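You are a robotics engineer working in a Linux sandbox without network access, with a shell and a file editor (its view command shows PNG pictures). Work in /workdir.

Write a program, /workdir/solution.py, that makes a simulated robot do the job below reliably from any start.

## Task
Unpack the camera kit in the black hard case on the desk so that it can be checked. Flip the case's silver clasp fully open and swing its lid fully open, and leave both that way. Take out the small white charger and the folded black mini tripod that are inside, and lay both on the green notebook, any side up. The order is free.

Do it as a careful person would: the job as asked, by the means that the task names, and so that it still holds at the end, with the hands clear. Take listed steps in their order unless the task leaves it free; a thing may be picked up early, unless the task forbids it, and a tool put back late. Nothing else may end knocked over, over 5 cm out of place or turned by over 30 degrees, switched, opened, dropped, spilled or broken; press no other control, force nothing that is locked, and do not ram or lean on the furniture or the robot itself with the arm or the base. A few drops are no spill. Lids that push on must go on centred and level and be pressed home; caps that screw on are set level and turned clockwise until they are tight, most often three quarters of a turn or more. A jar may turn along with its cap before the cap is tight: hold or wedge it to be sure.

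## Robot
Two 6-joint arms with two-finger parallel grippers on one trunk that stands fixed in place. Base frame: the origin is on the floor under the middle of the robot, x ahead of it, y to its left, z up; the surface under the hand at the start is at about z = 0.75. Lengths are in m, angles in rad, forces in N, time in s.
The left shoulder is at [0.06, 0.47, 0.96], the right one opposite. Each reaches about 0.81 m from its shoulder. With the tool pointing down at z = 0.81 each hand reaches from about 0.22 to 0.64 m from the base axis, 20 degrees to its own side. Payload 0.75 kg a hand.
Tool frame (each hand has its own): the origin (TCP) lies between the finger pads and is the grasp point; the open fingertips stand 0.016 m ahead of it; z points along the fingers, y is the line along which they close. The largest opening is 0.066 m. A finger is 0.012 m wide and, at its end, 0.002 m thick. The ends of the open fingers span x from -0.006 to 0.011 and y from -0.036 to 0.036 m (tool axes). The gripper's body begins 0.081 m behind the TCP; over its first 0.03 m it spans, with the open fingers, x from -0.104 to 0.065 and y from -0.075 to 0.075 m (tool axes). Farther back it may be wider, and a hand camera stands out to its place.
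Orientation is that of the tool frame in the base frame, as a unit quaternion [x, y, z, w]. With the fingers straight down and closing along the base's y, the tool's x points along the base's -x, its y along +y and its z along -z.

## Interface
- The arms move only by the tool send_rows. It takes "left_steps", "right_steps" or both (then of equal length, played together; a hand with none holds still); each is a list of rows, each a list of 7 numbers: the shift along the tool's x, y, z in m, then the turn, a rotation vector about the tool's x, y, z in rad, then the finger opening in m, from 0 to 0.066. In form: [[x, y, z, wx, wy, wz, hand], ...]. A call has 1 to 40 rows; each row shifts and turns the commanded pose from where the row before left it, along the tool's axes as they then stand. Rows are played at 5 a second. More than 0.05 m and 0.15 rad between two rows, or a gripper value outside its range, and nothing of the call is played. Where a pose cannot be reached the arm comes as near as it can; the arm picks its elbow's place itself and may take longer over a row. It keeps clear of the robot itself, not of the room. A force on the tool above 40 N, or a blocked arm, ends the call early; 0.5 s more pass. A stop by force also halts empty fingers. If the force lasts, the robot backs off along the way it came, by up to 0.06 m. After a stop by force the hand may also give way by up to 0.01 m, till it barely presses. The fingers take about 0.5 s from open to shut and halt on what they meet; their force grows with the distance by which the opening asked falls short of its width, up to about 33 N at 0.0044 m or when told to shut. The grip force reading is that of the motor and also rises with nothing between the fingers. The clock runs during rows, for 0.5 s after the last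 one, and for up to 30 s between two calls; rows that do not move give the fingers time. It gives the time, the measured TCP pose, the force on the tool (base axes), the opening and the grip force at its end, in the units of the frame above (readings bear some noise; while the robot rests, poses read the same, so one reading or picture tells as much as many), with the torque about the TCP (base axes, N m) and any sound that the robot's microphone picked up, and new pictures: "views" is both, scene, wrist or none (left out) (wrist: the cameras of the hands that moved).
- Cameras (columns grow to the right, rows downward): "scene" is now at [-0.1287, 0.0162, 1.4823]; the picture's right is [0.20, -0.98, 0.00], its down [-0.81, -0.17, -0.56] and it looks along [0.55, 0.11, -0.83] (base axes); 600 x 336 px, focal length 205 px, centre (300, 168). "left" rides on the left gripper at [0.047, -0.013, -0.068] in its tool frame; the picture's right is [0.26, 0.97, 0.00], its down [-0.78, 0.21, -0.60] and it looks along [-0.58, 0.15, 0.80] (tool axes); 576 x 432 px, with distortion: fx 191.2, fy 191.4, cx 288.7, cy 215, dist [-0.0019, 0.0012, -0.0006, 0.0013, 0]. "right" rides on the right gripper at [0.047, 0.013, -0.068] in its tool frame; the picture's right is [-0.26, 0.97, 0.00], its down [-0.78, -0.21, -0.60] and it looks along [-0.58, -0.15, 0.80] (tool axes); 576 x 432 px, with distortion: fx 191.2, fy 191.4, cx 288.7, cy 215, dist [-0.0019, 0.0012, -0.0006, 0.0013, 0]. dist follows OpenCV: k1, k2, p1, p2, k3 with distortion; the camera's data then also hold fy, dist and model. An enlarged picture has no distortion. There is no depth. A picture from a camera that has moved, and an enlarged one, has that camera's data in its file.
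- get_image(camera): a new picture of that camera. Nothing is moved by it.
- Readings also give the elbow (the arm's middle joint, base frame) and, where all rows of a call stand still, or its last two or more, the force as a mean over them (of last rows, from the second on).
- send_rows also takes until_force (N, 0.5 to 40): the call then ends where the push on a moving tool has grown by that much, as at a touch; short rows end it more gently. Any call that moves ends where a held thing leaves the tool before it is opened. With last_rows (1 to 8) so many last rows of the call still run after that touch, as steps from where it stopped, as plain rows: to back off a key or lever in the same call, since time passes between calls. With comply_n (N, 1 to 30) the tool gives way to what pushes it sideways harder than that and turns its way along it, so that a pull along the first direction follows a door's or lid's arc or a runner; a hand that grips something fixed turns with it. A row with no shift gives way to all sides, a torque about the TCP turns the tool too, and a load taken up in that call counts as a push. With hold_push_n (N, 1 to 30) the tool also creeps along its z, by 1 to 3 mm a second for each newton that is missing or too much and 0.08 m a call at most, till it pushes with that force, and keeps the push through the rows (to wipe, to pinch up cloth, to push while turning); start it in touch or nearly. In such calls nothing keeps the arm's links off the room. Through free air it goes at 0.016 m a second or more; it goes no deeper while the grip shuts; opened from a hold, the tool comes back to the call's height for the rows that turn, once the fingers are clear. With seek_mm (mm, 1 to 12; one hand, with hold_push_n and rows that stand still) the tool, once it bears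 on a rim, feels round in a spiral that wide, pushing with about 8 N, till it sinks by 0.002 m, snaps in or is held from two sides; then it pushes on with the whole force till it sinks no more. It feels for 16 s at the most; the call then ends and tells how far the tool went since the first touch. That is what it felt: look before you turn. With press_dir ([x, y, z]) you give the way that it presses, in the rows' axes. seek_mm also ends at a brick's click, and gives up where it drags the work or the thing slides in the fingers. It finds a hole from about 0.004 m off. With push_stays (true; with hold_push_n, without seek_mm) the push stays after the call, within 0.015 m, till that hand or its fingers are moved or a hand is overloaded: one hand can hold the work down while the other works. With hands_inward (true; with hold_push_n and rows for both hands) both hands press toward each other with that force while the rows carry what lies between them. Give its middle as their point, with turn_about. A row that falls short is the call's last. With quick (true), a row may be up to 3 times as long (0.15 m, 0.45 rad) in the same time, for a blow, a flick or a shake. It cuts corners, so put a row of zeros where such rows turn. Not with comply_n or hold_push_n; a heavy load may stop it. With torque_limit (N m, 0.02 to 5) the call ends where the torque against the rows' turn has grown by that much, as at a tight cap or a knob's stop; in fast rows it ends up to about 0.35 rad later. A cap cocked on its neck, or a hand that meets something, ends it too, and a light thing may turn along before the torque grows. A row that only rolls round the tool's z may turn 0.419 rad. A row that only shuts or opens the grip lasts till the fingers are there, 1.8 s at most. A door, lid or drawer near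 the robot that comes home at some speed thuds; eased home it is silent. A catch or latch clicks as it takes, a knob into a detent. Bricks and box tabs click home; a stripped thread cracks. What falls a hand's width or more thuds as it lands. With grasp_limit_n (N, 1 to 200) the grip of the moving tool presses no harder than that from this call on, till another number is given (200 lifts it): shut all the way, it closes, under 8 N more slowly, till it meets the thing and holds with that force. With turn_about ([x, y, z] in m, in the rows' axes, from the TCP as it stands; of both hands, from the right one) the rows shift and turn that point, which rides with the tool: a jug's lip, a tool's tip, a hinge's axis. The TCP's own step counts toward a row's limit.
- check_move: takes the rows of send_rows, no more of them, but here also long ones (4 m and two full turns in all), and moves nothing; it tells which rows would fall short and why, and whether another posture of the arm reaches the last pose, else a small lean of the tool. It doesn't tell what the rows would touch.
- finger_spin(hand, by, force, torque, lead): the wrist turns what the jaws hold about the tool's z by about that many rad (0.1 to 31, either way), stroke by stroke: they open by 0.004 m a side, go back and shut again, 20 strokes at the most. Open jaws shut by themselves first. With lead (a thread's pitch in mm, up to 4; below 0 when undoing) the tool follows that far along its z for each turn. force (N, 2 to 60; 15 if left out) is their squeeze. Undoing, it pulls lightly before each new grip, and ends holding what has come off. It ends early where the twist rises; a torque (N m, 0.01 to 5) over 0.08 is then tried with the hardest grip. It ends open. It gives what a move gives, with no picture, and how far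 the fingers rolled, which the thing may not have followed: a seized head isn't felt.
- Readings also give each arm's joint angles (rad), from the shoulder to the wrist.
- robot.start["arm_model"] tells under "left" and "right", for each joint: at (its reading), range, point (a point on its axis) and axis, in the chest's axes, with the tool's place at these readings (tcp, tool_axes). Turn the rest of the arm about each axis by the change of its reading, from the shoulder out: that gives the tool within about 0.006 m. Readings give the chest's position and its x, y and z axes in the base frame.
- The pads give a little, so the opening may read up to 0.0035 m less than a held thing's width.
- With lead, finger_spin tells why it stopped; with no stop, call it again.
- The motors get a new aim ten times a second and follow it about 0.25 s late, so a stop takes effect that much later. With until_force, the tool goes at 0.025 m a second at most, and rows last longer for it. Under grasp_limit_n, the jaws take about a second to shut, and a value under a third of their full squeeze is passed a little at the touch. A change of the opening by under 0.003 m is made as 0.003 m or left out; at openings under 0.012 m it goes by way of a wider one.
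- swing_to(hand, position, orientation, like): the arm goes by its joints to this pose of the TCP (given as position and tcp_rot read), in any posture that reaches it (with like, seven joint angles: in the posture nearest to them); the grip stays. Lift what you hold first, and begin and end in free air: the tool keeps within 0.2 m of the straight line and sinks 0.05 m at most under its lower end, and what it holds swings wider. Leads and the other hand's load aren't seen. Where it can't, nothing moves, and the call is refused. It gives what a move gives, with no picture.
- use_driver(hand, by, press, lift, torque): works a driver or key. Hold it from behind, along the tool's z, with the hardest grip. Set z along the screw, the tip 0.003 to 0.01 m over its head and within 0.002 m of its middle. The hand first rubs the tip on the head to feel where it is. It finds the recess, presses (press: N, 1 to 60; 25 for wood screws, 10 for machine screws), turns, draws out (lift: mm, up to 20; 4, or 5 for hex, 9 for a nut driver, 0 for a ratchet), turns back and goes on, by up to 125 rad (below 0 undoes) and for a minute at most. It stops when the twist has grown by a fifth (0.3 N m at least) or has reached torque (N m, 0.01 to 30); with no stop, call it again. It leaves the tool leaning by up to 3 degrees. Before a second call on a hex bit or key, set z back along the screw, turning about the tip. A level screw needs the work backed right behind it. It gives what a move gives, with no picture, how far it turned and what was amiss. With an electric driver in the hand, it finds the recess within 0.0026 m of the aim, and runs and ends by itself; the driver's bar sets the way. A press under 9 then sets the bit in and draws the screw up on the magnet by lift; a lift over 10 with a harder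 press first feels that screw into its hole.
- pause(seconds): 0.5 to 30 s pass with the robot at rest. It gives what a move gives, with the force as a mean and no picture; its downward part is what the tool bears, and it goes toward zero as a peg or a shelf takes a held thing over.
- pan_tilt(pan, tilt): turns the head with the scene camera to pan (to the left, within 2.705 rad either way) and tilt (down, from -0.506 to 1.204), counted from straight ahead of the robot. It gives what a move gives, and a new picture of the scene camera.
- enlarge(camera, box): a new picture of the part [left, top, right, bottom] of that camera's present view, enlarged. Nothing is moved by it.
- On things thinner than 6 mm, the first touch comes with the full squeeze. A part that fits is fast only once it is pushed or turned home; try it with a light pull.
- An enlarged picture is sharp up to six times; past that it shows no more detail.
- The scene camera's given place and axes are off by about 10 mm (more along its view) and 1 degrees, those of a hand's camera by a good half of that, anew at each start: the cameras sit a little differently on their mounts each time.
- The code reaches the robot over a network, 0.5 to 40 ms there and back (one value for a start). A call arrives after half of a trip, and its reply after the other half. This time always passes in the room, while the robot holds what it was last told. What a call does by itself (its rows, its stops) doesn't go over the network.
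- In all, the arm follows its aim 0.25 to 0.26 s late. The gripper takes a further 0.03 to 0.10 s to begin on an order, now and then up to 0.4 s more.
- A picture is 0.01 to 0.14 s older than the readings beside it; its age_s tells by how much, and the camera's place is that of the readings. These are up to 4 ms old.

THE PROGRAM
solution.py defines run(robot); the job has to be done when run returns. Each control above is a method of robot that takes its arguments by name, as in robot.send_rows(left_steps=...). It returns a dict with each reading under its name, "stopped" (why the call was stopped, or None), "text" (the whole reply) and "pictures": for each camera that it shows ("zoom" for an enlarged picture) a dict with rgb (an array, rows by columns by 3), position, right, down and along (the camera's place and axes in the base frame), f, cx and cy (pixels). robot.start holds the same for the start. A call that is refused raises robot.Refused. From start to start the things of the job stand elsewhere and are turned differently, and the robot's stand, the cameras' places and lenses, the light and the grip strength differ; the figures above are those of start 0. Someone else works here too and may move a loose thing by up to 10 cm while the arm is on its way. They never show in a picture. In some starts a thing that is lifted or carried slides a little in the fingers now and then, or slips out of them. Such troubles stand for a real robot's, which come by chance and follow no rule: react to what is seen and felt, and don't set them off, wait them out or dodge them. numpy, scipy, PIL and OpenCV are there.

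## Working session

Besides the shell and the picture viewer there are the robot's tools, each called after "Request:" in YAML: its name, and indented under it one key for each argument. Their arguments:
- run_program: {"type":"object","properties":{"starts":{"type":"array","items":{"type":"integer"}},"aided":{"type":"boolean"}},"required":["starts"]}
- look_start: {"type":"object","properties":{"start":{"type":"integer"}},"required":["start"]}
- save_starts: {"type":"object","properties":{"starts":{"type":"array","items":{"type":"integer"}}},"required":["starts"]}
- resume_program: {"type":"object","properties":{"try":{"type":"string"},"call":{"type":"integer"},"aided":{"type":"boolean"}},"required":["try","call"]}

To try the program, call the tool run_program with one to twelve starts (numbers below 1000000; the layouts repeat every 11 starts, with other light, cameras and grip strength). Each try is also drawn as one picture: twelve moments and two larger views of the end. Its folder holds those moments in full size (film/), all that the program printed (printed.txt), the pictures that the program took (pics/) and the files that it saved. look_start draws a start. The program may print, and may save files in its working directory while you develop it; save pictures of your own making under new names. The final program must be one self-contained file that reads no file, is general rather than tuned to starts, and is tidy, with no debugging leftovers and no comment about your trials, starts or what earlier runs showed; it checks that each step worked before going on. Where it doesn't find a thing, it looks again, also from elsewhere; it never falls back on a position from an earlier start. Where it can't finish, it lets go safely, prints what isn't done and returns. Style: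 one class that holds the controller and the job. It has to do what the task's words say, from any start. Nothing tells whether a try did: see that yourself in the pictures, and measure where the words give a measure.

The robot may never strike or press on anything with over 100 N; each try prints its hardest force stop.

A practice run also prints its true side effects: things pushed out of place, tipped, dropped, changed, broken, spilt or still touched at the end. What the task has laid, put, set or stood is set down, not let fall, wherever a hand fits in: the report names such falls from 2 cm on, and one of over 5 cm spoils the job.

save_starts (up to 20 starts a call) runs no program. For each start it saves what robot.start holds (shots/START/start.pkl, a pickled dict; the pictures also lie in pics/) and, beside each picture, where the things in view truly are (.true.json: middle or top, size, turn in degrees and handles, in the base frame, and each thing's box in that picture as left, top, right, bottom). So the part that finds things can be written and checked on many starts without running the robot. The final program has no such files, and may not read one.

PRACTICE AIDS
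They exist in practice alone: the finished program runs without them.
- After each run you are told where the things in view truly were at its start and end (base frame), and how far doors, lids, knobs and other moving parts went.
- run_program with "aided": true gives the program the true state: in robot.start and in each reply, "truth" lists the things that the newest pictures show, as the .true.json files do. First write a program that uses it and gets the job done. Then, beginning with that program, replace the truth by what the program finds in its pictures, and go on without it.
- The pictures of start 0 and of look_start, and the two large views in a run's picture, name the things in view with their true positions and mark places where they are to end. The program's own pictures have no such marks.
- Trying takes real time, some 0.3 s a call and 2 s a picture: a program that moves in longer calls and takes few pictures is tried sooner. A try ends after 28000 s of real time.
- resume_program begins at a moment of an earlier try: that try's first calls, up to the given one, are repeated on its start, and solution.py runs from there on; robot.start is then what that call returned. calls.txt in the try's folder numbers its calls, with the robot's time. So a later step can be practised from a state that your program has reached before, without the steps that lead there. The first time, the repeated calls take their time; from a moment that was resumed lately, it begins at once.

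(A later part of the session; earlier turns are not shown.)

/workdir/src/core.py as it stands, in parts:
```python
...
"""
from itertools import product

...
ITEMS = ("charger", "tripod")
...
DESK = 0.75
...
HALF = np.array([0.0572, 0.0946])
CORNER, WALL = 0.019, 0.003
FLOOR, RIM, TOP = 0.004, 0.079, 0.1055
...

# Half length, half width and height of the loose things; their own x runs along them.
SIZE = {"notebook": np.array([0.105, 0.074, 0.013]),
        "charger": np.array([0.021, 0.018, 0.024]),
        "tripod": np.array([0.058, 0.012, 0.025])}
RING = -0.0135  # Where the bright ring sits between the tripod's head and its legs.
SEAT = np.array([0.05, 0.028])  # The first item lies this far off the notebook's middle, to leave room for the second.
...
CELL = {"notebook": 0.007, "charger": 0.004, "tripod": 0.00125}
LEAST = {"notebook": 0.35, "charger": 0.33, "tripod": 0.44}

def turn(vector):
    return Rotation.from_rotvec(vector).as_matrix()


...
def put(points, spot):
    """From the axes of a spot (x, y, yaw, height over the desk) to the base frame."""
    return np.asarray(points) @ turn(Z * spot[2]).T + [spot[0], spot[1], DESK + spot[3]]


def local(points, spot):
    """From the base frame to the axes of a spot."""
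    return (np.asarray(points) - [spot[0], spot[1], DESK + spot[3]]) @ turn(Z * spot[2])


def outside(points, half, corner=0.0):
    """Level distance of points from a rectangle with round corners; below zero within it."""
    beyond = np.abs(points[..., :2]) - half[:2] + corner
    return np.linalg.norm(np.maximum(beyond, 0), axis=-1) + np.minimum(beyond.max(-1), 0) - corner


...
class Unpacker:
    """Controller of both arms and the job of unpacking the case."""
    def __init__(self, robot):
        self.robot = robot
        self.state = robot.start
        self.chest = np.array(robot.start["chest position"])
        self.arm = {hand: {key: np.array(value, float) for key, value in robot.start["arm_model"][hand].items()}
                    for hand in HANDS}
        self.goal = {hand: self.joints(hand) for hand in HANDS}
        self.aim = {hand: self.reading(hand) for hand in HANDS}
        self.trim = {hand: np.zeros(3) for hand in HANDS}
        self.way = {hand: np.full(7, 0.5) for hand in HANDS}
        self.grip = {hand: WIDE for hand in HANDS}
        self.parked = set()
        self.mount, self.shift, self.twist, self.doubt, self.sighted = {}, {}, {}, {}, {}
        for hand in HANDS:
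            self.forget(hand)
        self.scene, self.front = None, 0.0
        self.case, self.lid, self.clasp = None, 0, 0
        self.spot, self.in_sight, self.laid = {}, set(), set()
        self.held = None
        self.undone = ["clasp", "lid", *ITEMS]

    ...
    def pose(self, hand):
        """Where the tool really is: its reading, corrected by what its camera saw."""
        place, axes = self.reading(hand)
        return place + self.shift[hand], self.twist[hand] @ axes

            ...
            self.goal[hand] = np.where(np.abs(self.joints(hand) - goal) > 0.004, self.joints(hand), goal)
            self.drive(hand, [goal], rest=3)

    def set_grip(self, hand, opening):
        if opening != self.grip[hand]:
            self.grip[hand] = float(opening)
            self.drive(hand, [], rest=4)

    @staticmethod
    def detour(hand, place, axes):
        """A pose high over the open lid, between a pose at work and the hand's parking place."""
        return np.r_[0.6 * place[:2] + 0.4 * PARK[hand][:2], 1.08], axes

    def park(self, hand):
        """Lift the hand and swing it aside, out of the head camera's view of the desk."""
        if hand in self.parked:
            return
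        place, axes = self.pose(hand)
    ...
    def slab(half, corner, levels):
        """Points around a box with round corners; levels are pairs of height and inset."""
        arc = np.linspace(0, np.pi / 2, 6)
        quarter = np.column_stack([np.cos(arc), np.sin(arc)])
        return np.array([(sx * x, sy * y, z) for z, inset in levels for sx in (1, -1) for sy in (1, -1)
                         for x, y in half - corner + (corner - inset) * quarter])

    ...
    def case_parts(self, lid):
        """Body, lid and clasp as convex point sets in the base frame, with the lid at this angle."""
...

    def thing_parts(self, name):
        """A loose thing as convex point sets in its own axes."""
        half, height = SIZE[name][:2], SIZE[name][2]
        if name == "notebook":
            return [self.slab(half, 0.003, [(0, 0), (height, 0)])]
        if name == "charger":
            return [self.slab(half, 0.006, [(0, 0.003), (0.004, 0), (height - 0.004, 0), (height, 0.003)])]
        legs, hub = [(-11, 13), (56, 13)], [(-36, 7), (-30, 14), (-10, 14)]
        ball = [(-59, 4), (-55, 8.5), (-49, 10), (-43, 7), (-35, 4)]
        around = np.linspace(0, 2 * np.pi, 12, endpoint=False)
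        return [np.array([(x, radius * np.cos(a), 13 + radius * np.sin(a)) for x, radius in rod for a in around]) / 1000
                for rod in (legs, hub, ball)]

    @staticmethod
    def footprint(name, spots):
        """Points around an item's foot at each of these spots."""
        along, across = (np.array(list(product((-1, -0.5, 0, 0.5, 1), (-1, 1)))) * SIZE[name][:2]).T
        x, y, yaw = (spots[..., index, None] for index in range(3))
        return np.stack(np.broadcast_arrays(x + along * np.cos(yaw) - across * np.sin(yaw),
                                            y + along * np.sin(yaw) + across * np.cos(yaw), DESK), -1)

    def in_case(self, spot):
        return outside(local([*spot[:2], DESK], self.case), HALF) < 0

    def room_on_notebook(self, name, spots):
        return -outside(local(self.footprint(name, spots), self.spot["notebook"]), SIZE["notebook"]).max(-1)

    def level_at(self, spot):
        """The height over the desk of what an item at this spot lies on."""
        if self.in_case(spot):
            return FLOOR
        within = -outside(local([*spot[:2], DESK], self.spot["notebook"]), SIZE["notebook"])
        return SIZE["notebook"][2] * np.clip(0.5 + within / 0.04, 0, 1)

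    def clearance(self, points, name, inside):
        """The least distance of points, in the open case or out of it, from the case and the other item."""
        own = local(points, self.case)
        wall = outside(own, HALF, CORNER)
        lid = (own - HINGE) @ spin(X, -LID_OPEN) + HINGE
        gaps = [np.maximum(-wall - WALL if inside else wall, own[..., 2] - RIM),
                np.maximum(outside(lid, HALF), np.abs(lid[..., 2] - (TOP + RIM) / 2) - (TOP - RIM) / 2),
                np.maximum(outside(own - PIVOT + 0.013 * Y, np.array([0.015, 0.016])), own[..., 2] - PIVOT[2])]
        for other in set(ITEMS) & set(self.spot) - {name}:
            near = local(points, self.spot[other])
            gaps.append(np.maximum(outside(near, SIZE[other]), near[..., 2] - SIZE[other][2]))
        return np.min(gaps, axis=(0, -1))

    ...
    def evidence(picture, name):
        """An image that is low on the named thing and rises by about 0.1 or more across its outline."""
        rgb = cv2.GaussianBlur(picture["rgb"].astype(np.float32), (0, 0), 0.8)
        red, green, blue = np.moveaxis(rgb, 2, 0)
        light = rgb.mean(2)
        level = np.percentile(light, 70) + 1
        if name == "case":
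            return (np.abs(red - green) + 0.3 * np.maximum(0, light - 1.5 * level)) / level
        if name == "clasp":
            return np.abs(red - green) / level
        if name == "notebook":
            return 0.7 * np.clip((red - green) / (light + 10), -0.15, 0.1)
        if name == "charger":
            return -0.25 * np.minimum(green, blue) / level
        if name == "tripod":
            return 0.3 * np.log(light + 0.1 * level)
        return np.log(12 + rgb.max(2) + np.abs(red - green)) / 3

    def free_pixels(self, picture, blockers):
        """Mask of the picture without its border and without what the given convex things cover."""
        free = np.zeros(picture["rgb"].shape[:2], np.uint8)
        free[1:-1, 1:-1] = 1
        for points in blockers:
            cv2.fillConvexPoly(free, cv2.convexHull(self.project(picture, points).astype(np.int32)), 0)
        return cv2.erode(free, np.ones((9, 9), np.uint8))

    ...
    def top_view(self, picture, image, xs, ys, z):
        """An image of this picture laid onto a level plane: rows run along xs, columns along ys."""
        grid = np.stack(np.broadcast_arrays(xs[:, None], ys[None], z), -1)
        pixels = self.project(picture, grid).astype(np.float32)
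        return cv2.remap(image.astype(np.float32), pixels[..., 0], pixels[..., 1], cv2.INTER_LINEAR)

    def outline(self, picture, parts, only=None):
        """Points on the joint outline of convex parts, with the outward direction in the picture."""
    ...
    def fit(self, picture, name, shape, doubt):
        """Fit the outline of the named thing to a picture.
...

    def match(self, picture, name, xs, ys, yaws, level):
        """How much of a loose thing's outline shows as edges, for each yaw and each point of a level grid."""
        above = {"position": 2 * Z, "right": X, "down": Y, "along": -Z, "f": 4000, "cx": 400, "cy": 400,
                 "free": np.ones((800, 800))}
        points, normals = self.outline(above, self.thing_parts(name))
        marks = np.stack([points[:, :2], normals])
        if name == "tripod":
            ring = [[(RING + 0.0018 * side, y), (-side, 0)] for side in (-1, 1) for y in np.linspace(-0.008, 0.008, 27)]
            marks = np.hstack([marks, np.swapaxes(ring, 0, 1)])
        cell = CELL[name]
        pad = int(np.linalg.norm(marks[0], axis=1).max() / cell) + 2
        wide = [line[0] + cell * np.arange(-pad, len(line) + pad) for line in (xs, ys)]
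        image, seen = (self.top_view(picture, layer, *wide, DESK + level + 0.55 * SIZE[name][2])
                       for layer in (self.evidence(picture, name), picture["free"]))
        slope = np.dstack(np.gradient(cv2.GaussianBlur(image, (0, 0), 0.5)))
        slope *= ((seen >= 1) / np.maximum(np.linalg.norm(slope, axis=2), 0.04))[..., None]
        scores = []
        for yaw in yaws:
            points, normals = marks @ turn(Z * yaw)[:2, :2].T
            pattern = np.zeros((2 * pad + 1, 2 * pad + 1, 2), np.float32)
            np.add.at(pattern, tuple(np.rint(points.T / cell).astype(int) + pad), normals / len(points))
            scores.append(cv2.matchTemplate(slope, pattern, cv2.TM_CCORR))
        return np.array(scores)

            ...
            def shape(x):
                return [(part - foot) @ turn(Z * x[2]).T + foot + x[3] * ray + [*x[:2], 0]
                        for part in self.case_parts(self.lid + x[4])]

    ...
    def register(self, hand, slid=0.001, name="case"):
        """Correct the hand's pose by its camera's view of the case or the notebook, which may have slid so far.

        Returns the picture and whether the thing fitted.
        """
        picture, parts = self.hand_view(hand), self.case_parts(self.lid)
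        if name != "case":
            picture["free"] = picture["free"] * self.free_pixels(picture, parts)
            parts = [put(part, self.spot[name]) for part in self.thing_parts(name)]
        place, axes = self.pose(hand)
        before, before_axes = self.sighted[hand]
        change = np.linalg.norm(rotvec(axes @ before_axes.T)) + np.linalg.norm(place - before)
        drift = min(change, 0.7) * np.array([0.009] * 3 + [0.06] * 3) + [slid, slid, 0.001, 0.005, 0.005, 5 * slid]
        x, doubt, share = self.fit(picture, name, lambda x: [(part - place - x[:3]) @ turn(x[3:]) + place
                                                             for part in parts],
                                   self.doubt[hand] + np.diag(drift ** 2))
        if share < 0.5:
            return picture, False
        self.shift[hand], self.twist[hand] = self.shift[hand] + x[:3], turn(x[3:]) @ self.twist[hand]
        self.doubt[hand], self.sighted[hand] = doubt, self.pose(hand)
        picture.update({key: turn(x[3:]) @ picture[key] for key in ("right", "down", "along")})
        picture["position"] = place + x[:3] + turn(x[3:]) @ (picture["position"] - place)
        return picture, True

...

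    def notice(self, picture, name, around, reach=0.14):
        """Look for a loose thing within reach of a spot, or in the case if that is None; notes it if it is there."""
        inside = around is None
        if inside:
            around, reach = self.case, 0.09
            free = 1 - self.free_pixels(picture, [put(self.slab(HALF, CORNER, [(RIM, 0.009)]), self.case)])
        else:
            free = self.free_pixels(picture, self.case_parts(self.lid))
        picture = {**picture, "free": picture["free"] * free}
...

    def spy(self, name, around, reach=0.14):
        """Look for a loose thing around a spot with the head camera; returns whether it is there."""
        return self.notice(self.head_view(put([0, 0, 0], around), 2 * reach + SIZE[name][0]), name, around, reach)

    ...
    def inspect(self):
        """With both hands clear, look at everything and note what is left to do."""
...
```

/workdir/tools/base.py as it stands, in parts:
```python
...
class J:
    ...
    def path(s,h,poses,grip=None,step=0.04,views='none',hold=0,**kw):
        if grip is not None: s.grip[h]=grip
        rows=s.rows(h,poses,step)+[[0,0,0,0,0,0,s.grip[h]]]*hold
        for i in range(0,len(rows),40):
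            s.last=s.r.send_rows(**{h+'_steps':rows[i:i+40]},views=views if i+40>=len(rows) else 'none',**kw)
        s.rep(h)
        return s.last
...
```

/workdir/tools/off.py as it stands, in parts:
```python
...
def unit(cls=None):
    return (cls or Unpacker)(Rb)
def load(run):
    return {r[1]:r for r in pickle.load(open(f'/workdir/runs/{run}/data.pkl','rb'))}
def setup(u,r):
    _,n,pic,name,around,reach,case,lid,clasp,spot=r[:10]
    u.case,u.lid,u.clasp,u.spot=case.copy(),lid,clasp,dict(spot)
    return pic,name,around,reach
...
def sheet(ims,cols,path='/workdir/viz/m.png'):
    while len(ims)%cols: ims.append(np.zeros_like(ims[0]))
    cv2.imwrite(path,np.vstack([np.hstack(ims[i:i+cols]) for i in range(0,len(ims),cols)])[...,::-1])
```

View /workdir/viz/m.png

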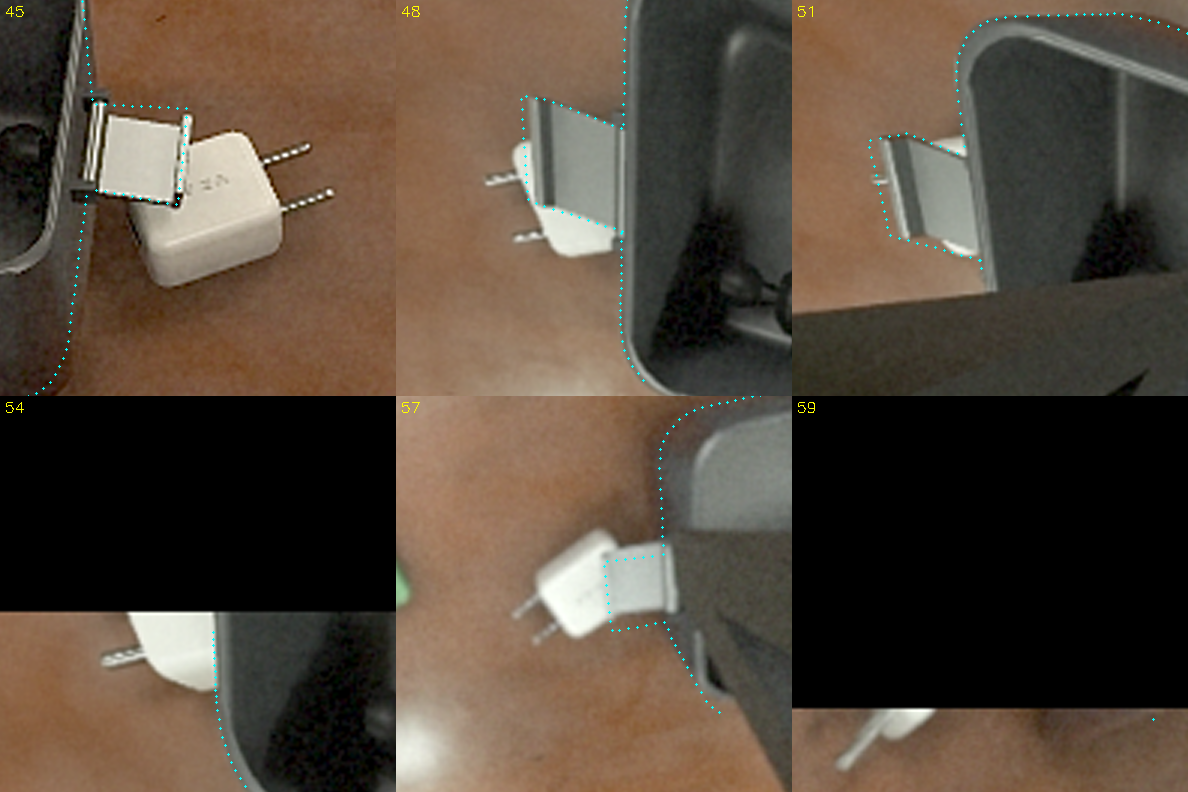

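```bash
cd /workdir && cp src/core.py tools/core5.py && python - <<'E'
import re
s=open('src/core.py').read()
def rep(a,b,c=1):
    global s
    assert s.count(a)>=1,(a,s.count(a))
    if c: assert s.count(a)==c,(a,s.count(a))
    s=s.replace(a,b)
rep('''# Half length, half width and height of the loose things; their own x runs along them.
SIZE = {"notebook": np.array([0.105, 0.074, 0.013]),
        "charger": np.array([0.021, 0.018, 0.024]),
        "tripod": np.array([0.058, 0.012, 0.025])}
''','''# Half length, half width and height of the loose things, in each way that they can lie; their own x runs along them.
BOOK = np.array([0.105, 0.074, 0.013])
SIZES = {"notebook": [BOOK],
         "charger": np.array([[0.021, 0.018, 0.024], [0.021, 0.012, 0.036], [0.018, 0.012, 0.042]]),
         "tripod": np.array([[0.058, 0.012, 0.025]])}
''')
rep('''        self.spot, self.in_sight, self.laid = {}, set(), set()
''','''        self.spot, self.size = {}, {name: sizes[0] for name, sizes in SIZES.items()}
        self.in_sight, self.laid = set(), set()
''')
rep('''    def thing_parts(self, name):
        """A loose thing as convex point sets in its own axes."""
        half, height = SIZE[name][:2], SIZE[name][2]
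''','''    def thing_parts(self, name, size):
        """A loose thing as convex point sets in its own axes."""
        half, height = size[:2], size[2]
''')
rep('''    def footprint(name, spots):''','''    def footprint(size, spots):''')
rep('''(-1, 1)))) * SIZE[name][:2]).T''','''(-1, 1)))) * size[:2]).T''')
rep('''local(self.footprint(name, spots), self.spot["notebook"])''','''local(self.footprint(self.size[name], spots), self.spot["notebook"])''')
rep('SIZE["notebook"]','BOOK',0)
rep('SIZE[other]','self.size[other]',0)
rep('''    def match(self, picture, name, xs, ys, yaws, level):''','''    def match(self, picture, name, size, xs, ys, yaws, level):''')
rep('''self.outline(above, self.thing_parts(name))''','''self.outline(above, self.thing_parts(name, size))''')
rep('''0.55 * SIZE[name][2]''','''0.55 * size[2]''')
rep('''for part in self.thing_parts(name)]
        place, axes = self.pose(hand)
        before''','''for part in self.thing_parts(name, BOOK)]
        place, axes = self.pose(hand)
        before''')
a=s.index('    def notice('); b=s.index('    def spy(')
s=s[:a]+'''    def peaks(self, picture, name, size, around, reach):
        """The spots, best first and with their scores, where the outline of a loose thing of this size shows."""
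        inside = around is None
        xs, ys = (middle + np.arange(-reach, reach, CELL[name]) for middle in (self.case if inside else around)[:2])
        yaws = np.radians(np.arange(0, 360 if name == "tripod" else 180, 3))
        scores = self.match(picture, name, size, xs, ys, yaws, FLOOR if inside else around[3])
        if name in self.spot:
            # Where a part of the outline fits in several ways, the one nearest to the last sight counts.
            x, y, yaw, _ = self.spot[name]
            scores -= 0.04 * np.abs(np.sin(yaws - yaw))[:, None, None] + 0.2 * np.hypot(xs[:, None] - x, ys - y)
        spots = np.stack(np.broadcast_arrays(xs[:, None], ys[None], yaws[scores.argmax(0)], 0), -1)
        scores = scores.max(0)
        if inside:
            scores[outside(local(self.footprint(size, spots), self.case), HALF).max(-1) > 0.002] = 0
        scores[xs < self.front] = 0
        while scores.max() > 0.3:
            spot = spots.reshape(-1, 4)[scores.argmax()]
            spot[3] = self.level_at(spot) if name in ITEMS else 0
            yield spot, scores.max()
            scores[np.linalg.norm(spots[..., :2] - spot[:2], axis=-1) < size[0]] = 0

    def refine(self, picture, name, size, spot):
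        """Fit a loose thing near a spot, leaving its apparent size free; returns the spot and the confirmed share."""
        parts, ray = self.thing_parts(name, size), put([0, 0, 0], spot) - picture["position"]
        x, _, share = self.fit(picture, name, lambda x: [put(part, spot + [*x[:3], 0]) + x[3] * ray for part in parts],
                               np.diag([0.006, 0.006, 0.004 / size[0], 0.02]) ** 2)
        return spot + [*x[:3], 0], share

    def candidates(self, picture, name, around, reach):
        """Merit, spot and size of what may be the named thing in a picture."""
        for size in SIZES[name]:
            for spot, score in islice(self.peaks(picture, name, size, around, reach), 4):
                if name == "tripod":
                    yield score + 0.1 * self.stayed(name, spot), spot, size
                    continue
                for yaw in (0, 90, 45, -45) if name == "charger" else (0,):
                    refined, share = self.refine(picture, name, size, spot + [0, 0, np.radians(yaw), 0])
                    yield share * min(1, score / 0.6), refined, size

    def stayed(self, name, spot):
        """Whether a spot is much the same as the one where a loose thing was seen last."""
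        if name not in self.spot:
            return False
        change = spot - self.spot[name]
        return np.hypot(*change[:2]) < 0.008 and abs(np.sin(change[2])) * self.size[name][0] < 0.012

    def notice(self, picture, name, around, reach=0.14):
        """Look for a loose thing within reach of a spot, or in the case if that is None; notes it if it is there."""
        if around is None:
            free = 1 - self.free_pixels(picture, [put(self.slab(HALF, CORNER, [(RIM, 0.009)]), self.case)])
            reach = 0.09
        else:
            free = self.free_pixels(picture, self.case_parts(self.lid))
        best = LEAST[name]
        for merit, spot, size in self.candidates({**picture, "free": picture["free"] * free}, name, around, reach):
            if merit > best:
                best, found = merit, (spot, size)
            if merit > 0.75:
                break
        if best > LEAST[name]:
            self.spot[name], self.size[name] = found
        return best > LEAST[name]

'''+s[b:]
rep('from itertools import product','from itertools import islice, product')
rep('''self.footprint(name, spots)''','''self.footprint(self.size[name], spots)''')
rep('''    @staticmethod
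    def grasp_pose(name, spot''','''    def grasp_pose(self, name, spot''')
rep('SIZE[name]','self.size[name]',0)
rep('LEAST = {"notebook": 0.35, "charger": 0.33, "tripod": 0.44}','LEAST = {"notebook": 0.45, "charger": 0.5, "tripod": 0.44}')
open('src/core.py','w').write(s)
E
grep -n "SIZE\[" src/core.py
cat > /tmp/a3.py <<'E'
import sys,glob,time; sys.path.insert(0,'/workdir/tools')
from off import *
from multiprocessing import Pool
class U(Unpacker):
    def candidates(s,*a):
        s.c=[]
        for c in super().candidates(*a):
            s.c.append(c); yield c
name=sys.argv[1]
key={'charger':'charger','tripod':'mini','notebook':'notebook'}[name]
def job(a):
    run,n=a
    r=DD[run][n]; u=unit(U); u.front=0.2
    pic,_,around,reach=setup(u,r)
    t=time.time(); ok=u.notice(pic,name,around,reach); t=time.time()-t
    tr=[x for x in (r[10] or []) if key in x['name']]
    c=sorted(u.c,key=lambda c:-c[0])
    if not c: return f'{n}:none'
    m,sp,sz=c[0]
    d=np.hypot(*(sp[:2]-tr[0]['centre'][:2])) if tr else 9
    lim={'charger':0.04,'tripod':0.06,'notebook':0.04}[name]
    v=[i for i,z in enumerate(SIZES[name]) if np.allclose(z,sz)][0]
    return f"{n}{'i' if around is None else ''}{'h' if pic['rgb'].shape[1]==pic['rgb'].shape[1] and 'dist' not in pic else ''}:{m:.2f}{'' if d<lim else 'X'}{['','s','e'][v]}"+(f'({t:.0f}s)' if t>4 else '')
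runs=[p.split('/')[-1] for g in sys.argv[2:] for p in sorted(glob.glob(f'/workdir/runs/{g}*'))]
DD={run:load(run) for run in runs}
cv2.setNumThreads(1)
with Pool(6) as P:
    for run in runs:
        ns=[n for n,r in DD[run].items() if r[3]==name][:24]
        print(run,' '.join(P.map(job,[(run,n) for n in ns])))
E
nproc; OMP_NUM_THREADS=1 OPENBLAS_NUM_THREADS=1 python /tmp/a3.py charger 018
```

```text
2
018_start10 25i:1.00 27i:1.00 30i:1.00 38h:0.85 40:1.00 42:0.86 49h:0.79 63h:0.84 68h:0.79
018_start14 25i:1.00 27i:1.00 30i:1.00 37h:1.00 39:1.00 41:1.00 48h:0.72(6s) 63h:0.70(6s) 72h:0.74(6s) 76h:0.76 84h:0.86 89h:0.72(6s)
018_start17 25i:1.00 27i:1.00 30i:1.00 37h:0.84 39:1.00 41:1.00 45h:0.85 47i:0.18X(8s) 48:0.21X(7s) 50i:0.14X(6s) 51:0.24Xs(9s) 53i:0.34X(9s) 54:0.37Xs(6s) 56i:0.05Xe 57:0.91 59:0.39Xe(8s) 63h:0.76e(7s) 65i:0.15X(8s) 66:0.22Xe(8s) 68i:0.13X(4s) 69:0.24Xs(8s) 71i:0.33X(6s) 72:0.38X(5s) 74:0.50Xe(5s)
018_start20 25i:1.00 27i:1.00 30i:1.00 37h:0.96 39:0.98 41:0.79 48h:0.88 62h:0.87 66h:0.83 76h:0.87 85h:0.87 93h:0.88 98h:0.83
018_start5 25i:1.00 27i:1.00 30i:1.00 36h:0.25Xs(10s) 38i:1.00 40i:1.00 43i:1.00 48h:0.23Xs(10s) 50i:1.00e(5s) 52i:0.80s 57i:0.95e(5s) 59i:0.78s 64i:0.98e(5s) 66i:0.77s 71i:0.98e(6s) 73i:1.00e(5s) 78i:0.95e(6s) 80i:0.77s 85i:0.95e(6s) 87i:1.00e(6s) 92i:0.95e(5s) 94i:1.00e(5s) 99i:0.95e(5s) 101i:1.00e(4s)
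018_start7 25i:1.00 27i:1.00 30i:0.98 37h:1.00 39:1.00 41:1.00 48h:0.75(6s) 63h:0.75 72h:0.75 76h:0.74(6s) 84h:0.73(6s) 89h:0.74(6s)
```

```bash
cd /workdir && python - <<'E'
s=open('src/core.py').read()
def rep(a,b,c=1):
    global s
    assert s.count(a)==c,(a,s.count(a))
    s=s.replace(a,b)
rep('''            return -0.25 * np.minimum(green, blue) / level
''','''            white = np.minimum(green, blue) / level
            return 0.3 * (0.7 * cv2.GaussianBlur(white, (0, 0), 4) - white)
''')
rep('''                    yield share * min(1, score / 0.6), refined, size
''','''                    yield share * min(1, score / 0.6), refined, size
                    if not 0.3 < share < 0.7:
                        break
''')
rep("if merit > 0.75:","if merit > 0.92:")
open('src/core.py','w').write(s)
E
sed -i 's/Pool(6)/Pool(2)/; s/t>4/t>2.5/' /tmp/a3.py
OMP_NUM_THREADS=1 OPENBLAS_NUM_THREADS=1 python /tmp/a3.py charger 018
```

```text
018_start10 25i:1.00 27i:1.00 30i:1.00 38h:0.84 40:1.00 42:0.88 49h:0.76 63h:0.86 68h:0.77
018_start14 25i:1.00 27i:1.00 30i:1.00 37h:1.00 39:1.00 41:1.00 48h:0.69 63h:0.67 72h:0.69 76h:0.72 84h:0.81 89h:0.69
018_start17 25i:1.00 27i:1.00 30i:1.00 37h:0.83 39:1.00 41:1.00 45h:0.76 47i:0.23Xe 48:0.21Xe 50i:0.15Xe 51:0.24Xs 53i:0.23X 54:0.23X 56:none 57:0.93 59:0.22Xs 63h:0.68 65i:0.17Xe 66:0.19Xe 68i:0.04Xs 69:0.28Xs 71i:0.22X 72:0.29X 74:0.55s
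018_start20 25i:1.00 27i:1.00 30i:1.00 37h:0.94 39:0.93 41:0.82 48h:0.86 62h:0.87 66h:0.82 76h:0.84 85h:0.84 93h:0.85 98h:0.82
018_start5 25i:1.00 27i:1.00 30i:1.00 36h:0.15Xs 38i:1.00 40i:1.00 43i:1.00 48h:0.15Xs 50i:1.00e 52i:1.00e 57i:0.95e 59i:1.00e 64i:0.98e 66i:1.00e 71i:0.95e 73i:1.00e 78i:0.95e 80i:1.00e 85i:0.95e 87i:1.00e 92i:0.95e 94i:1.00e 99i:0.95e 101i:1.00e
018_start7 25i:1.00 27i:1.00 30i:1.00 37h:0.99 39:1.00 41:1.00 48h:0.73 63h:0.74 72h:0.74 76h:0.73 84h:0.73 89h:0.73
```

```bash
cd /workdir && sed -i 's/"notebook": 0.45, "charger": 0.5,/"notebook": 0.4, "charger": 0.42,/' src/core.py && export OMP_NUM_THREADS=1 OPENBLAS_NUM_THREADS=1; python /tmp/a3.py notebook 018 | cut -c1-260; python /tmp/a3.py tripod 018 | cut -c1-260; grep -h "grasp left.*quarter': [02]" runs/018*/log.txt | sed -e "s/.*'lean'/lean/" | sort | uniq -c | sort -k1nr | head -24
```

```text
018_start10 5h:0.84 12h:0.83 23h:0.83 33h:0.76 37h:0.84 44h:0.83 48h:0.83 62h:0.81 67h:0.84
018_start14 5h:0.78 12h:0.78 23h:0.78 33h:0.86 36h:0.78 43h:0.98 47h:0.78 62h:0.78 71h:0.99 75h:0.81 83h:0.80 88h:0.77
018_start17 5h:0.92 12h:0.69 23h:0.69 33h:0.69 36h:0.69 44h:0.69 62h:0.69 79h:0.69 94h:0.69 109h:0.69 124h:0.69 139h:0.69 154h:0.69 169h:0.69 187h:0.69 198h:0.75 201h:0.69 209h:0.69 213h:0.69
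018_start20 5h:0.86 12h:0.86 23h:0.86 33h:0.84 36h:0.86 43h:0.81 47h:0.87 61h:0.84 65h:0.86 75h:0.87 84h:0.86 92h:0.84 97h:0.87
018_start5 5h:0.74 12h:0.93 23h:0.92 35h:0.92 47h:0.91 55h:0.92 62h:0.91 69h:0.91 76h:0.91 83h:0.91 90h:0.90 97h:0.92 104h:0.91 123h:0.93 134h:0.90 137h:0.91 144h:0.89 148h:0.92
018_start7 5h:0.69 12h:0.72 23h:0.72 33h:0.72 36h:0.74 43h:0.82 47h:0.68 62h:0.71 71h:0.68 75h:0.74 83h:0.71 88h:0.72
018_start10 28i:0.75 31i:0.73 51i:0.88 53i:0.86 55i:0.80 58i:0.69 60i:0.56 69h:0.75
018_start14 28i:0.69 31i:0.71 50i:0.83 52i:0.81 54i:0.73 57i:0.68 59i:0.50 65i:0.82 67i:0.78 69i:0.64 77h:0.96 79:0.92 81:0.85 90h:0.83
018_start17 28i:0.64 31i:0.72 172i:0.80 174i:0.79 177i:0.76 181i:0.57 184i:0.43 190i:0.81 192i:0.80 195i:0.71 203h:0.95 205:0.96 207:0.91 215h:0.79
018_start20 28i:0.64 31i:0.51 50i:0.87 52i:0.84 54i:0.86 57i:0.59 59i:0.62 67h:0.66 69:0.76 71:0.76 77h:0.61 79:0.77 81:0.73 86h:0.75 88:0.68 90:0.73 99h:0.64
018_start5 28i:0.65 31i:0.76 41i:0.75 44i:0.73 106i:0.82 108i:0.79 111i:0.77 115i:0.67 118i:0.80 124:none 126i:0.69 128i:0.98 131i:0.97 138h:0.60 140:0.75 142:0.74 149h:0.94
018_start7 28i:0.64 31i:0.70 50i:0.83 52i:0.82 54i:0.80 57i:0.58 59i:0.43 65i:0.81 67i:0.80 69i:0.66 77h:0.96 79:0.88 81:0.93 90h:0.68
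     18 lean: 18.0, 'pitch': 0.0, 'slide': 0.0, 'bite': 0.0036, 'opening': 0.032} clear -0.0006
      2 lean: 0.0, 'pitch': -8.0, 'slide': 0.0, 'bite': 0.0085, 'opening': 0.038} clear 0.0060
      2 lean: 0.0, 'pitch': -8.0, 'slide': 0.0, 'bite': 0.0085, 'opening': 0.038} clear 0.0061
      2 lean: 0.0, 'pitch': 0.0, 'slide': 0.0, 'bite': 0.0085, 'opening': 0.032} clear 0.0046
      2 lean: 0.0, 'pitch': 0.0, 'slide': 0.0, 'bite': 0.0085, 'opening': 0.032} clear 0.0069
      1 lean: -6.0, 'pitch': -8.0, 'slide': 0.012, 'bite': 0.0065, 'opening': 0.038} clear -0.0043
      1 lean: 0.0, 'pitch': -8.0, 'slide': 0.0, 'bite': 0.0085, 'opening': 0.032} clear -0.0015
      1 lean: 0.0, 'pitch': -8.0, 'slide': 0.0, 'bite': 0.0085, 'opening': 0.032} clear 0.0043
      1 lean: 0.0, 'pitch': -8.0, 'slide': 0.0, 'bite': 0.0085, 'opening': 0.032} clear 0.0054
      1 lean: 0.0, 'pitch': -8.0, 'slide': 0.0, 'bite': 0.0085, 'opening': 0.038} clear 0.0044
      1 lean: 0.0, 'pitch': -8.0, 'slide': 0.0, 'bite': 0.0085, 'opening': 0.038} clear 0.0051
      1 lean: 0.0, 'pitch': -8.0, 'slide': 0.0, 'bite': 0.0085, 'opening': 0.038} clear 0.0053
      1 lean: 0.0, 'pitch': -8.0, 'slide': 0.0, 'bite': 0.0085, 'opening': 0.038} clear 0.0056
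      1 lean: 0.0, 'pitch': -8.0, 'slide': 0.0, 'bite': 0.0085, 'opening': 0.038} clear 0.0058
      1 lean: 0.0, 'pitch': -8.0, 'slide': 0.0, 'bite': 0.0085, 'opening': 0.038} clear 0.0063
      1 lean: 0.0, 'pitch': -8.0, 'slide': 0.0, 'bite': 0.0085, 'opening': 0.038} clear 0.0069
      1 lean: 0.0, 'pitch': 0.0, 'slide': 0.0, 'bite': 0.0085, 'opening': 0.032} clear 0.0057
      1 lean: 0.0, 'pitch': 0.0, 'slide': 0.0, 'bite': 0.0085, 'opening': 0.032} clear 0.0066
      1 lean: 0.0, 'pitch': 0.0, 'slide': 0.0, 'bite': 0.0085, 'opening': 0.038} clear 0.0046
      1 lean: 0.0, 'pitch': 0.0, 'slide': 0.0, 'bite': 0.0085, 'opening': 0.038} clear 0.0068
      1 lean: 0.0, 'pitch': 8.0, 'slide': 0.012, 'bite': 0.0085, 'opening': 0.032} clear -0.0026
      1 lean: 0.0, 'pitch': 8.0, 'slide': 0.012, 'bite': 0.0085, 'opening': 0.032} clear -0.0030
      1 lean: 6.0, 'pitch': -8.0, 'slide': 0.0, 'bite': 0.0068, 'opening': 0.032} clear 0.0006
      1 lean: 6.0, 'pitch': 8.0, 'slide': 0.012, 'bite': 0.0068, 'opening': 0.032} clear 0.0003
```

```bash
cd /workdir && cat > /tmp/a4.py <<'E'
import sys,glob,time,inspect,textwrap; sys.path.insert(0,'/workdir/tools')
from off import *
import core
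src=textwrap.dedent(inspect.getsource(Unpacker.match))
def variant(floor,sig):
    ns=dict(vars(core)); exec(src.replace('0.04))[',f'{floor}))[').replace('(0, 0), 0.5)',f'(0, 0), {sig})'),ns); return ns['match']
recs=[]
for g in ('017','018'):
  for p in sorted(glob.glob(f'/workdir/runs/{g}*')):
    run=p.split('/')[-1]
    recs+=[(run,n,r) for n,r in load(run).items() if r[3]=='tripod']
print(len(recs))
class U(Unpacker):
    def match(s,*a):
        r=s.m(s,*a); s.raw=r.copy(); s.a=a; return r
cv2.setNumThreads(2)
ref={}
for floor,sig in ((0.04,0.5),(0.025,0.5),(0.015,0.5),(0.025,0.8),(0.015,0.8)):
    T,F=[],[]
    for run,n,r in recs[::2]+[x for x in recs if (x[0],x[1]) in (('018_start17',184),('018_start7',59),('018_start14',59))]:
        u=unit(U); u.front=0.2; u.m=variant(floor,sig)
        pic,name,around,reach=setup(u,r)
        if around is not None and reach>0.15: continue
        ok=u.notice(pic,name,around,reach)
        if (run,n) not in ref: ref[run,n]=u.spot.get('tripod') if ok or around is None else None
        sp=ref[run,n]
        _,_,size,xs,ys,yaws,level=u.a
        sc=u.raw
        if around is None:
            spots=np.stack(np.broadcast_arrays(xs[:,None],ys[None],yaws[sc.argmax(0)],0),-1)
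            bad=outside(local(u.footprint(size,spots),u.case),HALF).max(-1)>0.002
            sc=sc*(~bad)
        sc=sc*(xs>0.22)[:,None]
        if sp is None: F.append(sc.max()); continue
        loc=local(np.stack(np.broadcast_arrays(xs[:,None],ys[None],DESK),-1),sp)
        near=(np.abs(loc[...,1])<0.008)&(np.abs(loc[...,0])<0.015)
        T.append((sc[np.cos(yaws-sp[2])>0.98]*near).max())
        F.append((sc*((np.abs(loc[...,1])>0.03)|(np.abs(loc[...,0])>0.09))).max())
    print(floor,sig,'true',np.round(np.percentile(T,[0,3,10,50]),2),'false',np.round(np.percentile(F,[50,90,97,100]),2),'min margin %.2f'%min(t-f for t,f in zip(T,F)) if len(T)==len(F) else '')
E
timeout 560 python /tmp/a4.py
```

```text
337
0.04 0.5 true [0.   0.06 0.52 0.68] false [0.27 0.35 0.39 0.61] min margin -0.13
0.025 0.5 true [0.   0.07 0.55 0.71] false [0.36 0.43 0.47 0.65] min margin -0.17
0.015 0.5 true [0.   0.07 0.56 0.73] false [0.45 0.53 0.57 0.67] min margin -0.18
0.025 0.8 true [0.   0.07 0.56 0.72] false [0.35 0.42 0.46 0.66] min margin -0.17
0.015 0.8 true [0.   0.07 0.57 0.73] false [0.44 0.52 0.55 0.68] min margin -0.18
```

```bash
cd /workdir && cat > /tmp/a5.py <<'E'
import sys,glob,time,inspect,textwrap; sys.path.insert(0,'/workdir/tools')
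from off import *
import core
# build a compact set: top views + reference spot
class U(Unpacker):
    def match(s,*a):
        r=super().match(*a); s.raw=r.copy(); s.a=a; return r
out=[]
for g in sys.argv[1:]:
  for p in sorted(glob.glob(f'/workdir/runs/{g}*')):
    run=p.split('/')[-1]
    for n,r in load(run).items():
        if r[3]!='tripod': continue
        u=unit(U); u.front=0.2
        pic,name,around,reach=setup(u,r)
        if reach>0.15: continue
        prev=u.spot.get('tripod')
        ok=u.notice(pic,name,around,reach)
        P,_,size,xs,ys,yaws,level=u.a
        if u.raw.max()>0.55 and ok: sp=u.spot['tripod']
        elif around is None and prev is not None and u.in_case(prev): sp=prev
        else: sp=None
        out.append(dict(id=(run[1:3]+run[9:],n),pic=P,xs=xs,ys=ys,level=level,ref=sp,case=u.case,inside=around is None,s=u.raw.max()))
pickle.dump(out,open('/workdir/viz/tri.pkl','wb'))
print(len(out),sum(o['ref'] is None for o in out),[(o['id'],round(float(o['s']),2)) for o in out if o['s']<0.55])
E
timeout 560 python /tmp/a5.py 017 018
```

```text
317 3 [(('171', 54), 0.34), (('171', 57), 0.32), (('171', 72), 0.47), (('171', 90), 0.41), (('171', 96), 0.26), (('1710', 48), 0.51), (('1710', 80), 0.53), (('172', 40), 0.38), (('172', 43), 0.28), (('173', 41), 0.29), (('173', 44), 0.23), (('173', 93), 0.23), (('174', 40), 0.3), (('174', 43), 0.15), (('175', 40), 0.51), (('175', 43), 0.0), (('176', 40), 0.0), (('176', 43), 0.0), (('177', 40), 0.0), (('177', 43), 0.0), (('178', 40), 0.01), (('178', 43), 0.0), (('178', 58), 0.52), (('178', 60), 0.54), (('179', 50), 0.42), (('179', 53), 0.46), (('1810', 60), 0.46), (('1814', 59), 0.41), (('1814', 69), 0.54), (('1817', 181), 0.47), (('1817', 184), 0.44), (('1820', 31), 0.42), (('1820', 57), 0.49), (('1820',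 59), 0.52), (('185', 124), 0.28), (('187', 57), 0.48), (('187', 59), 0.44)]
```

```bash
cd /workdir && cat > /tmp/a6.py <<'E'
import sys; sys.path.insert(0,'/workdir/tools')
from off import *
S=pickle.load(open('/workdir/viz/tri.pkl','rb')); u=unit()
ims=[]
for o in S:
    if o['s']>=0.55 or o['id'][1] in (40,41,43,44): continue
    P=o['pic']; z=DESK+o['level']+0.014
    im=u.top_view(P,u.evidence(P,'tripod'),o['xs'],o['ys'],z); fr=u.top_view(P,P['free'],o['xs'],o['ys'],z)
    lo,hi=np.percentile(im[fr>=1],[0.2,85]) if (fr>=1).any() else (0,1)
    t=np.dstack([np.clip((im-lo)/(hi-lo)*220,0,255)]*3).astype(np.uint8); t[fr<1,0]=120
    k=200/len(im); t=cv2.resize(t,(200,200))
    if o['ref'] is not None:
        for e in (-0.058,0.058):
            p=put([e,0,0],o['ref']); cv2.circle(t,(int((p[1]-o['ys'][0])/0.00125*k),int((p[0]-o['xs'][0])/0.00125*k)),2,(0,255,255) if e<0 else (0,255,0),-1)
    cv2.putText(t,'%s %d %.2f'%(*o['id'],o['s']),(2,12),0,0.45,(255,255,0)); ims.append(t)
sheet(ims,6)
E
python /tmp/a6.py
```

```text
(no output)
```

View /workdir/viz/m.png

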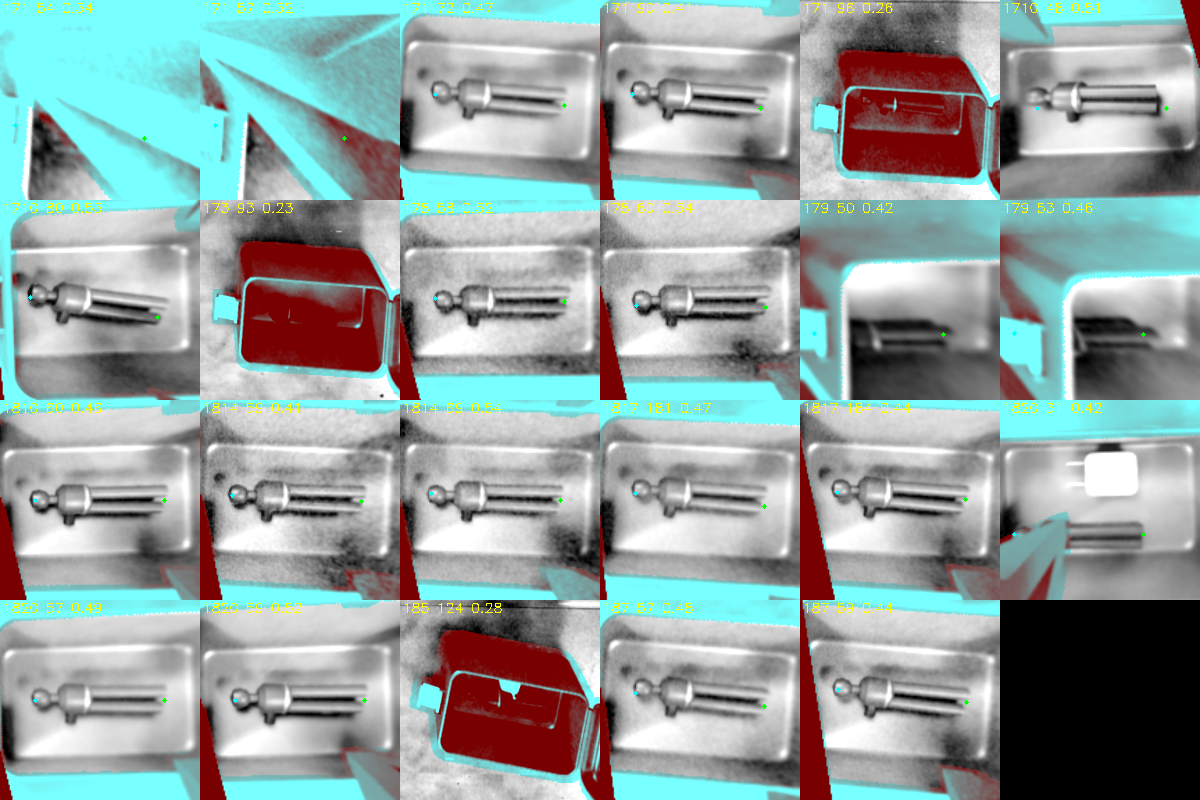

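```bash
cd /workdir && cat > /tmp/a7.py <<'E'
import sys; sys.path.insert(0,'/workdir/tools')
from off import *
from multiprocessing import Pool
S=pickle.load(open('/workdir/viz/tri.pkl','rb')); u=unit()
skip={('171',54),('171',57),('179',50),('179',53)}
S=[o for o in S if o['id'] not in skip and not (o['s']<0.55 and o['id'][1] in (40,41,43,44))]
S=[o for i,o in enumerate(S) if o['s']<0.6 or i%4==0]
above={"position":2*Z,"right":X,"down":Y,"along":-Z,"f":4000,"cx":400,"cy":400,"free":np.ones((800,800))}
size=SIZES['tripod'][0]
pts,nor=u.outline(above,u.thing_parts('tripod',size)); base=np.stack([pts[:,:2],nor])
ring=np.swapaxes([[(RING+0.0018*s,y),(-s,0)] for s in (-1,1) for y in np.linspace(-0.008,0.008,27)],0,1)
cell=0.00125; pad=int(np.linalg.norm(base[0],axis=1).max()/cell)+3
yaws=np.radians(np.arange(0,360,3))
def pat(marks,yaw,n):
    p,nn=marks@turn(Z*yaw)[:2,:2].T
    o=np.zeros((2*pad+1,2*pad+1,2),np.float32); np.add.at(o,tuple(np.rint(p.T/cell).astype(int)+pad),nn/n); return o
def grad(im,seen,floor):
    s=np.dstack(np.gradient(cv2.GaussianBlur(im,(0,0),0.5))); s*=((seen>=1)/np.maximum(np.linalg.norm(s,axis=2),floor))[...,None]; return s
def job(a):
    o,(op,k,floor)=S[a[0]],a[1]
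    wide=[l[0]+cell*np.arange(-pad,len(l)+pad) for l in (o['xs'],o['ys'])]
    im,seen=(u.top_view(o['pic'],L,*wide,DESK+o['level']+0.55*size[2]) for L in (u.evidence(o['pic'],'tripod'),o['pic']['free']))
    K=cv2.getStructuringElement(cv2.MORPH_ELLIPSE,(k,k))
    im2={'none':im,'open':cv2.morphologyEx(im,cv2.MORPH_OPEN,K),'erode':cv2.erode(im,K)}[op]
    g=np.dstack([grad(im2,seen,floor),grad(im,seen,0.04)]); n=base.shape[1]+ring.shape[1]
    sc=np.array([cv2.matchTemplate(g,np.dstack([pat(base,y,n),pat(ring,y,n)]),cv2.TM_CCORR) for y in yaws])
    xs,ys=o['xs'],o['ys']
    if o['inside']:
        spots=np.stack(np.broadcast_arrays(xs[:,None],ys[None],yaws[sc.argmax(0)],0),-1)
        sc=sc*(outside(local(u.footprint(size,spots),o['case']),HALF).max(-1)<0.002)
    sc=sc*(xs>0.22)[:,None]
    sp=o['ref']
    if sp is None: return np.nan,sc.max(),np.nan
    loc=local(np.stack(np.broadcast_arrays(xs[:,None],ys[None],DESK),-1),sp)
    good=((np.abs(loc[...,1])<0.007)&(np.abs(loc[...,0])<0.012))[None]&(np.cos(yaws-sp[2])>0.985)[:,None,None]
    fair=((np.abs(loc[...,1])<0.009)&(np.abs(loc[...,0])<0.03))[None]&(np.abs(np.cos(yaws-sp[2]))>0.97)[:,None,None]
    far=(np.abs(loc[...,1])>0.035)|(np.abs(loc[...,0])>0.1)
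    return (sc*good).max(),(sc*far).max(),(sc*~fair).max()
cv2.setNumThreads(1)
print(len(S))
with Pool(2) as P:
  for v in eval(sys.argv[1]):
    r=np.array(P.map(job,[(i,v) for i in range(len(S))]))
    m=r[:,0]-r[:,2]
    print(v,'true',np.round(np.nanpercentile(r[:,0],[0,3,10,50]),2),'far',np.round(np.percentile(r[:,1],[50,90,97,100]),2),'margin',np.round(np.nanpercentile(m,[0,3,10,50]),2),S[np.nanargmin(m)]['id'],S[np.argmax(r[:,1])]['id'],flush=True)
E
OMP_NUM_THREADS=1 OPENBLAS_NUM_THREADS=1 timeout 570 python /tmp/a7.py "[('none',3,0.04),('erode',3,0.04),('open',5,0.04),('open',9,0.04),('open',13,0.04)]"
```

```text
106
('none', 3, 0.04) true [0.39 0.41 0.49 0.65] far [0.23 0.33 0.38 0.63] margin [-0.12  0.01  0.1   0.23] ('1710', 48) ('175', 80)
('erode', 3, 0.04) true [0.39 0.44 0.47 0.63] far [0.19 0.34 0.38 0.56] margin [-0.03  0.02  0.08  0.2 ] ('1710', 48) ('175', 80)
('open', 5, 0.04) true [0.3  0.38 0.46 0.63] far [0.17 0.33 0.37 0.63] margin [-0.12 -0.02  0.08  0.23] ('1710', 48) ('175', 80)
('open', 9, 0.04) true [0.24 0.43 0.47 0.62] far [0.17 0.34 0.37 0.63] margin [-0.13  0.04  0.11  0.23] ('1710', 48) ('175', 80)
('open', 13, 0.04) true [0.24 0.44 0.49 0.61] far [0.16 0.34 0.37 0.64] margin [-0.11  0.09  0.11  0.23] ('1710', 48) ('175', 80)
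```

```bash
cd /workdir && sed -i "s/skip={/skip={('1710',48),('175',80),/" /tmp/a7.py && OMP_NUM_THREADS=1 OPENBLAS_NUM_THREADS=1 timeout 570 python /tmp/a7.py "[('none',3,0.04),('open',13,0.04),('open',13,0.025),('open',17,0.025),('open',21,0.025),('open',17,0.018)]"; grep -n "v080" runs/017_start5/log.txt | cut -c1-150
```

```text
108
('none', 3, 0.04) true [0.39 0.41 0.52 0.65] far [0.24 0.35 0.38 0.59] margin [-0.05  0.01  0.1   0.22] ('1817', 184) ('185', 140)
('open', 13, 0.04) true [0.24 0.44 0.48 0.61] far [0.16 0.35 0.38 0.43] margin [-0.09  0.09  0.11  0.23] ('1820', 31) ('185', 140)
('open', 13, 0.025) true [0.24 0.46 0.49 0.66] far [0.23 0.4  0.44 0.49] margin [-0.14  0.04  0.07  0.22] ('1820', 31) ('185', 140)
('open', 17, 0.025) true [0.26 0.46 0.5  0.66] far [0.22 0.4  0.43 0.46] margin [-0.13  0.02  0.07  0.22] ('1820', 31) ('185', 41)
('open', 21, 0.025) true [0.26 0.47 0.49 0.66] far [0.23 0.4  0.44 0.46] margin [-0.13  0.    0.06  0.21] ('1820', 31) ('185', 41)
('open', 17, 0.018) true [0.26 0.48 0.51 0.68] far [0.25 0.45 0.47 0.51] margin [-0.19 -0.01  0.03  0.22] ('1820', 31) ('185', 41)
226:  v080 notice inspect tripod  [326.8  -6.8 330.    0. ] m0.90 0.63 0.36 0.61
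```

```bash
cd /workdir && sed -e "s/g=np.dstack(\[grad(im2,seen,floor),grad(im,seen,0.04)\])/g=grad(im2,seen,0.04)*floor+(1-floor)*grad(im,seen,0.04)/; s/np.dstack(\[pat(base,y,n),pat(ring,y,n)\])/pat(base,y,n)+pat(ring,y,n)*1.5/" /tmp/a7.py > /tmp/a8.py && OMP_NUM_THREADS=1 OPENBLAS_NUM_THREADS=1 timeout 570 python /tmp/a8.py "[('open',13,0.5),('open',13,0.65),('open',11,0.5)]"
```

```text
108
('open', 13, 0.5) true [0.33 0.38 0.46 0.59] far [0.17 0.35 0.38 0.45] margin [-0.03  0.04  0.1   0.19] ('1820', 31) ('185', 140)
('open', 13, 0.65) true [0.3  0.37 0.42 0.55] far [0.17 0.35 0.37 0.41] margin [-0.05  0.03  0.08  0.17] ('1820', 31) ('185', 140)
('open', 11, 0.5) true [0.33 0.38 0.46 0.6 ] far [0.17 0.35 0.37 0.46] margin [-0.03  0.04  0.1   0.2 ] ('1820', 31) ('185', 140)
```

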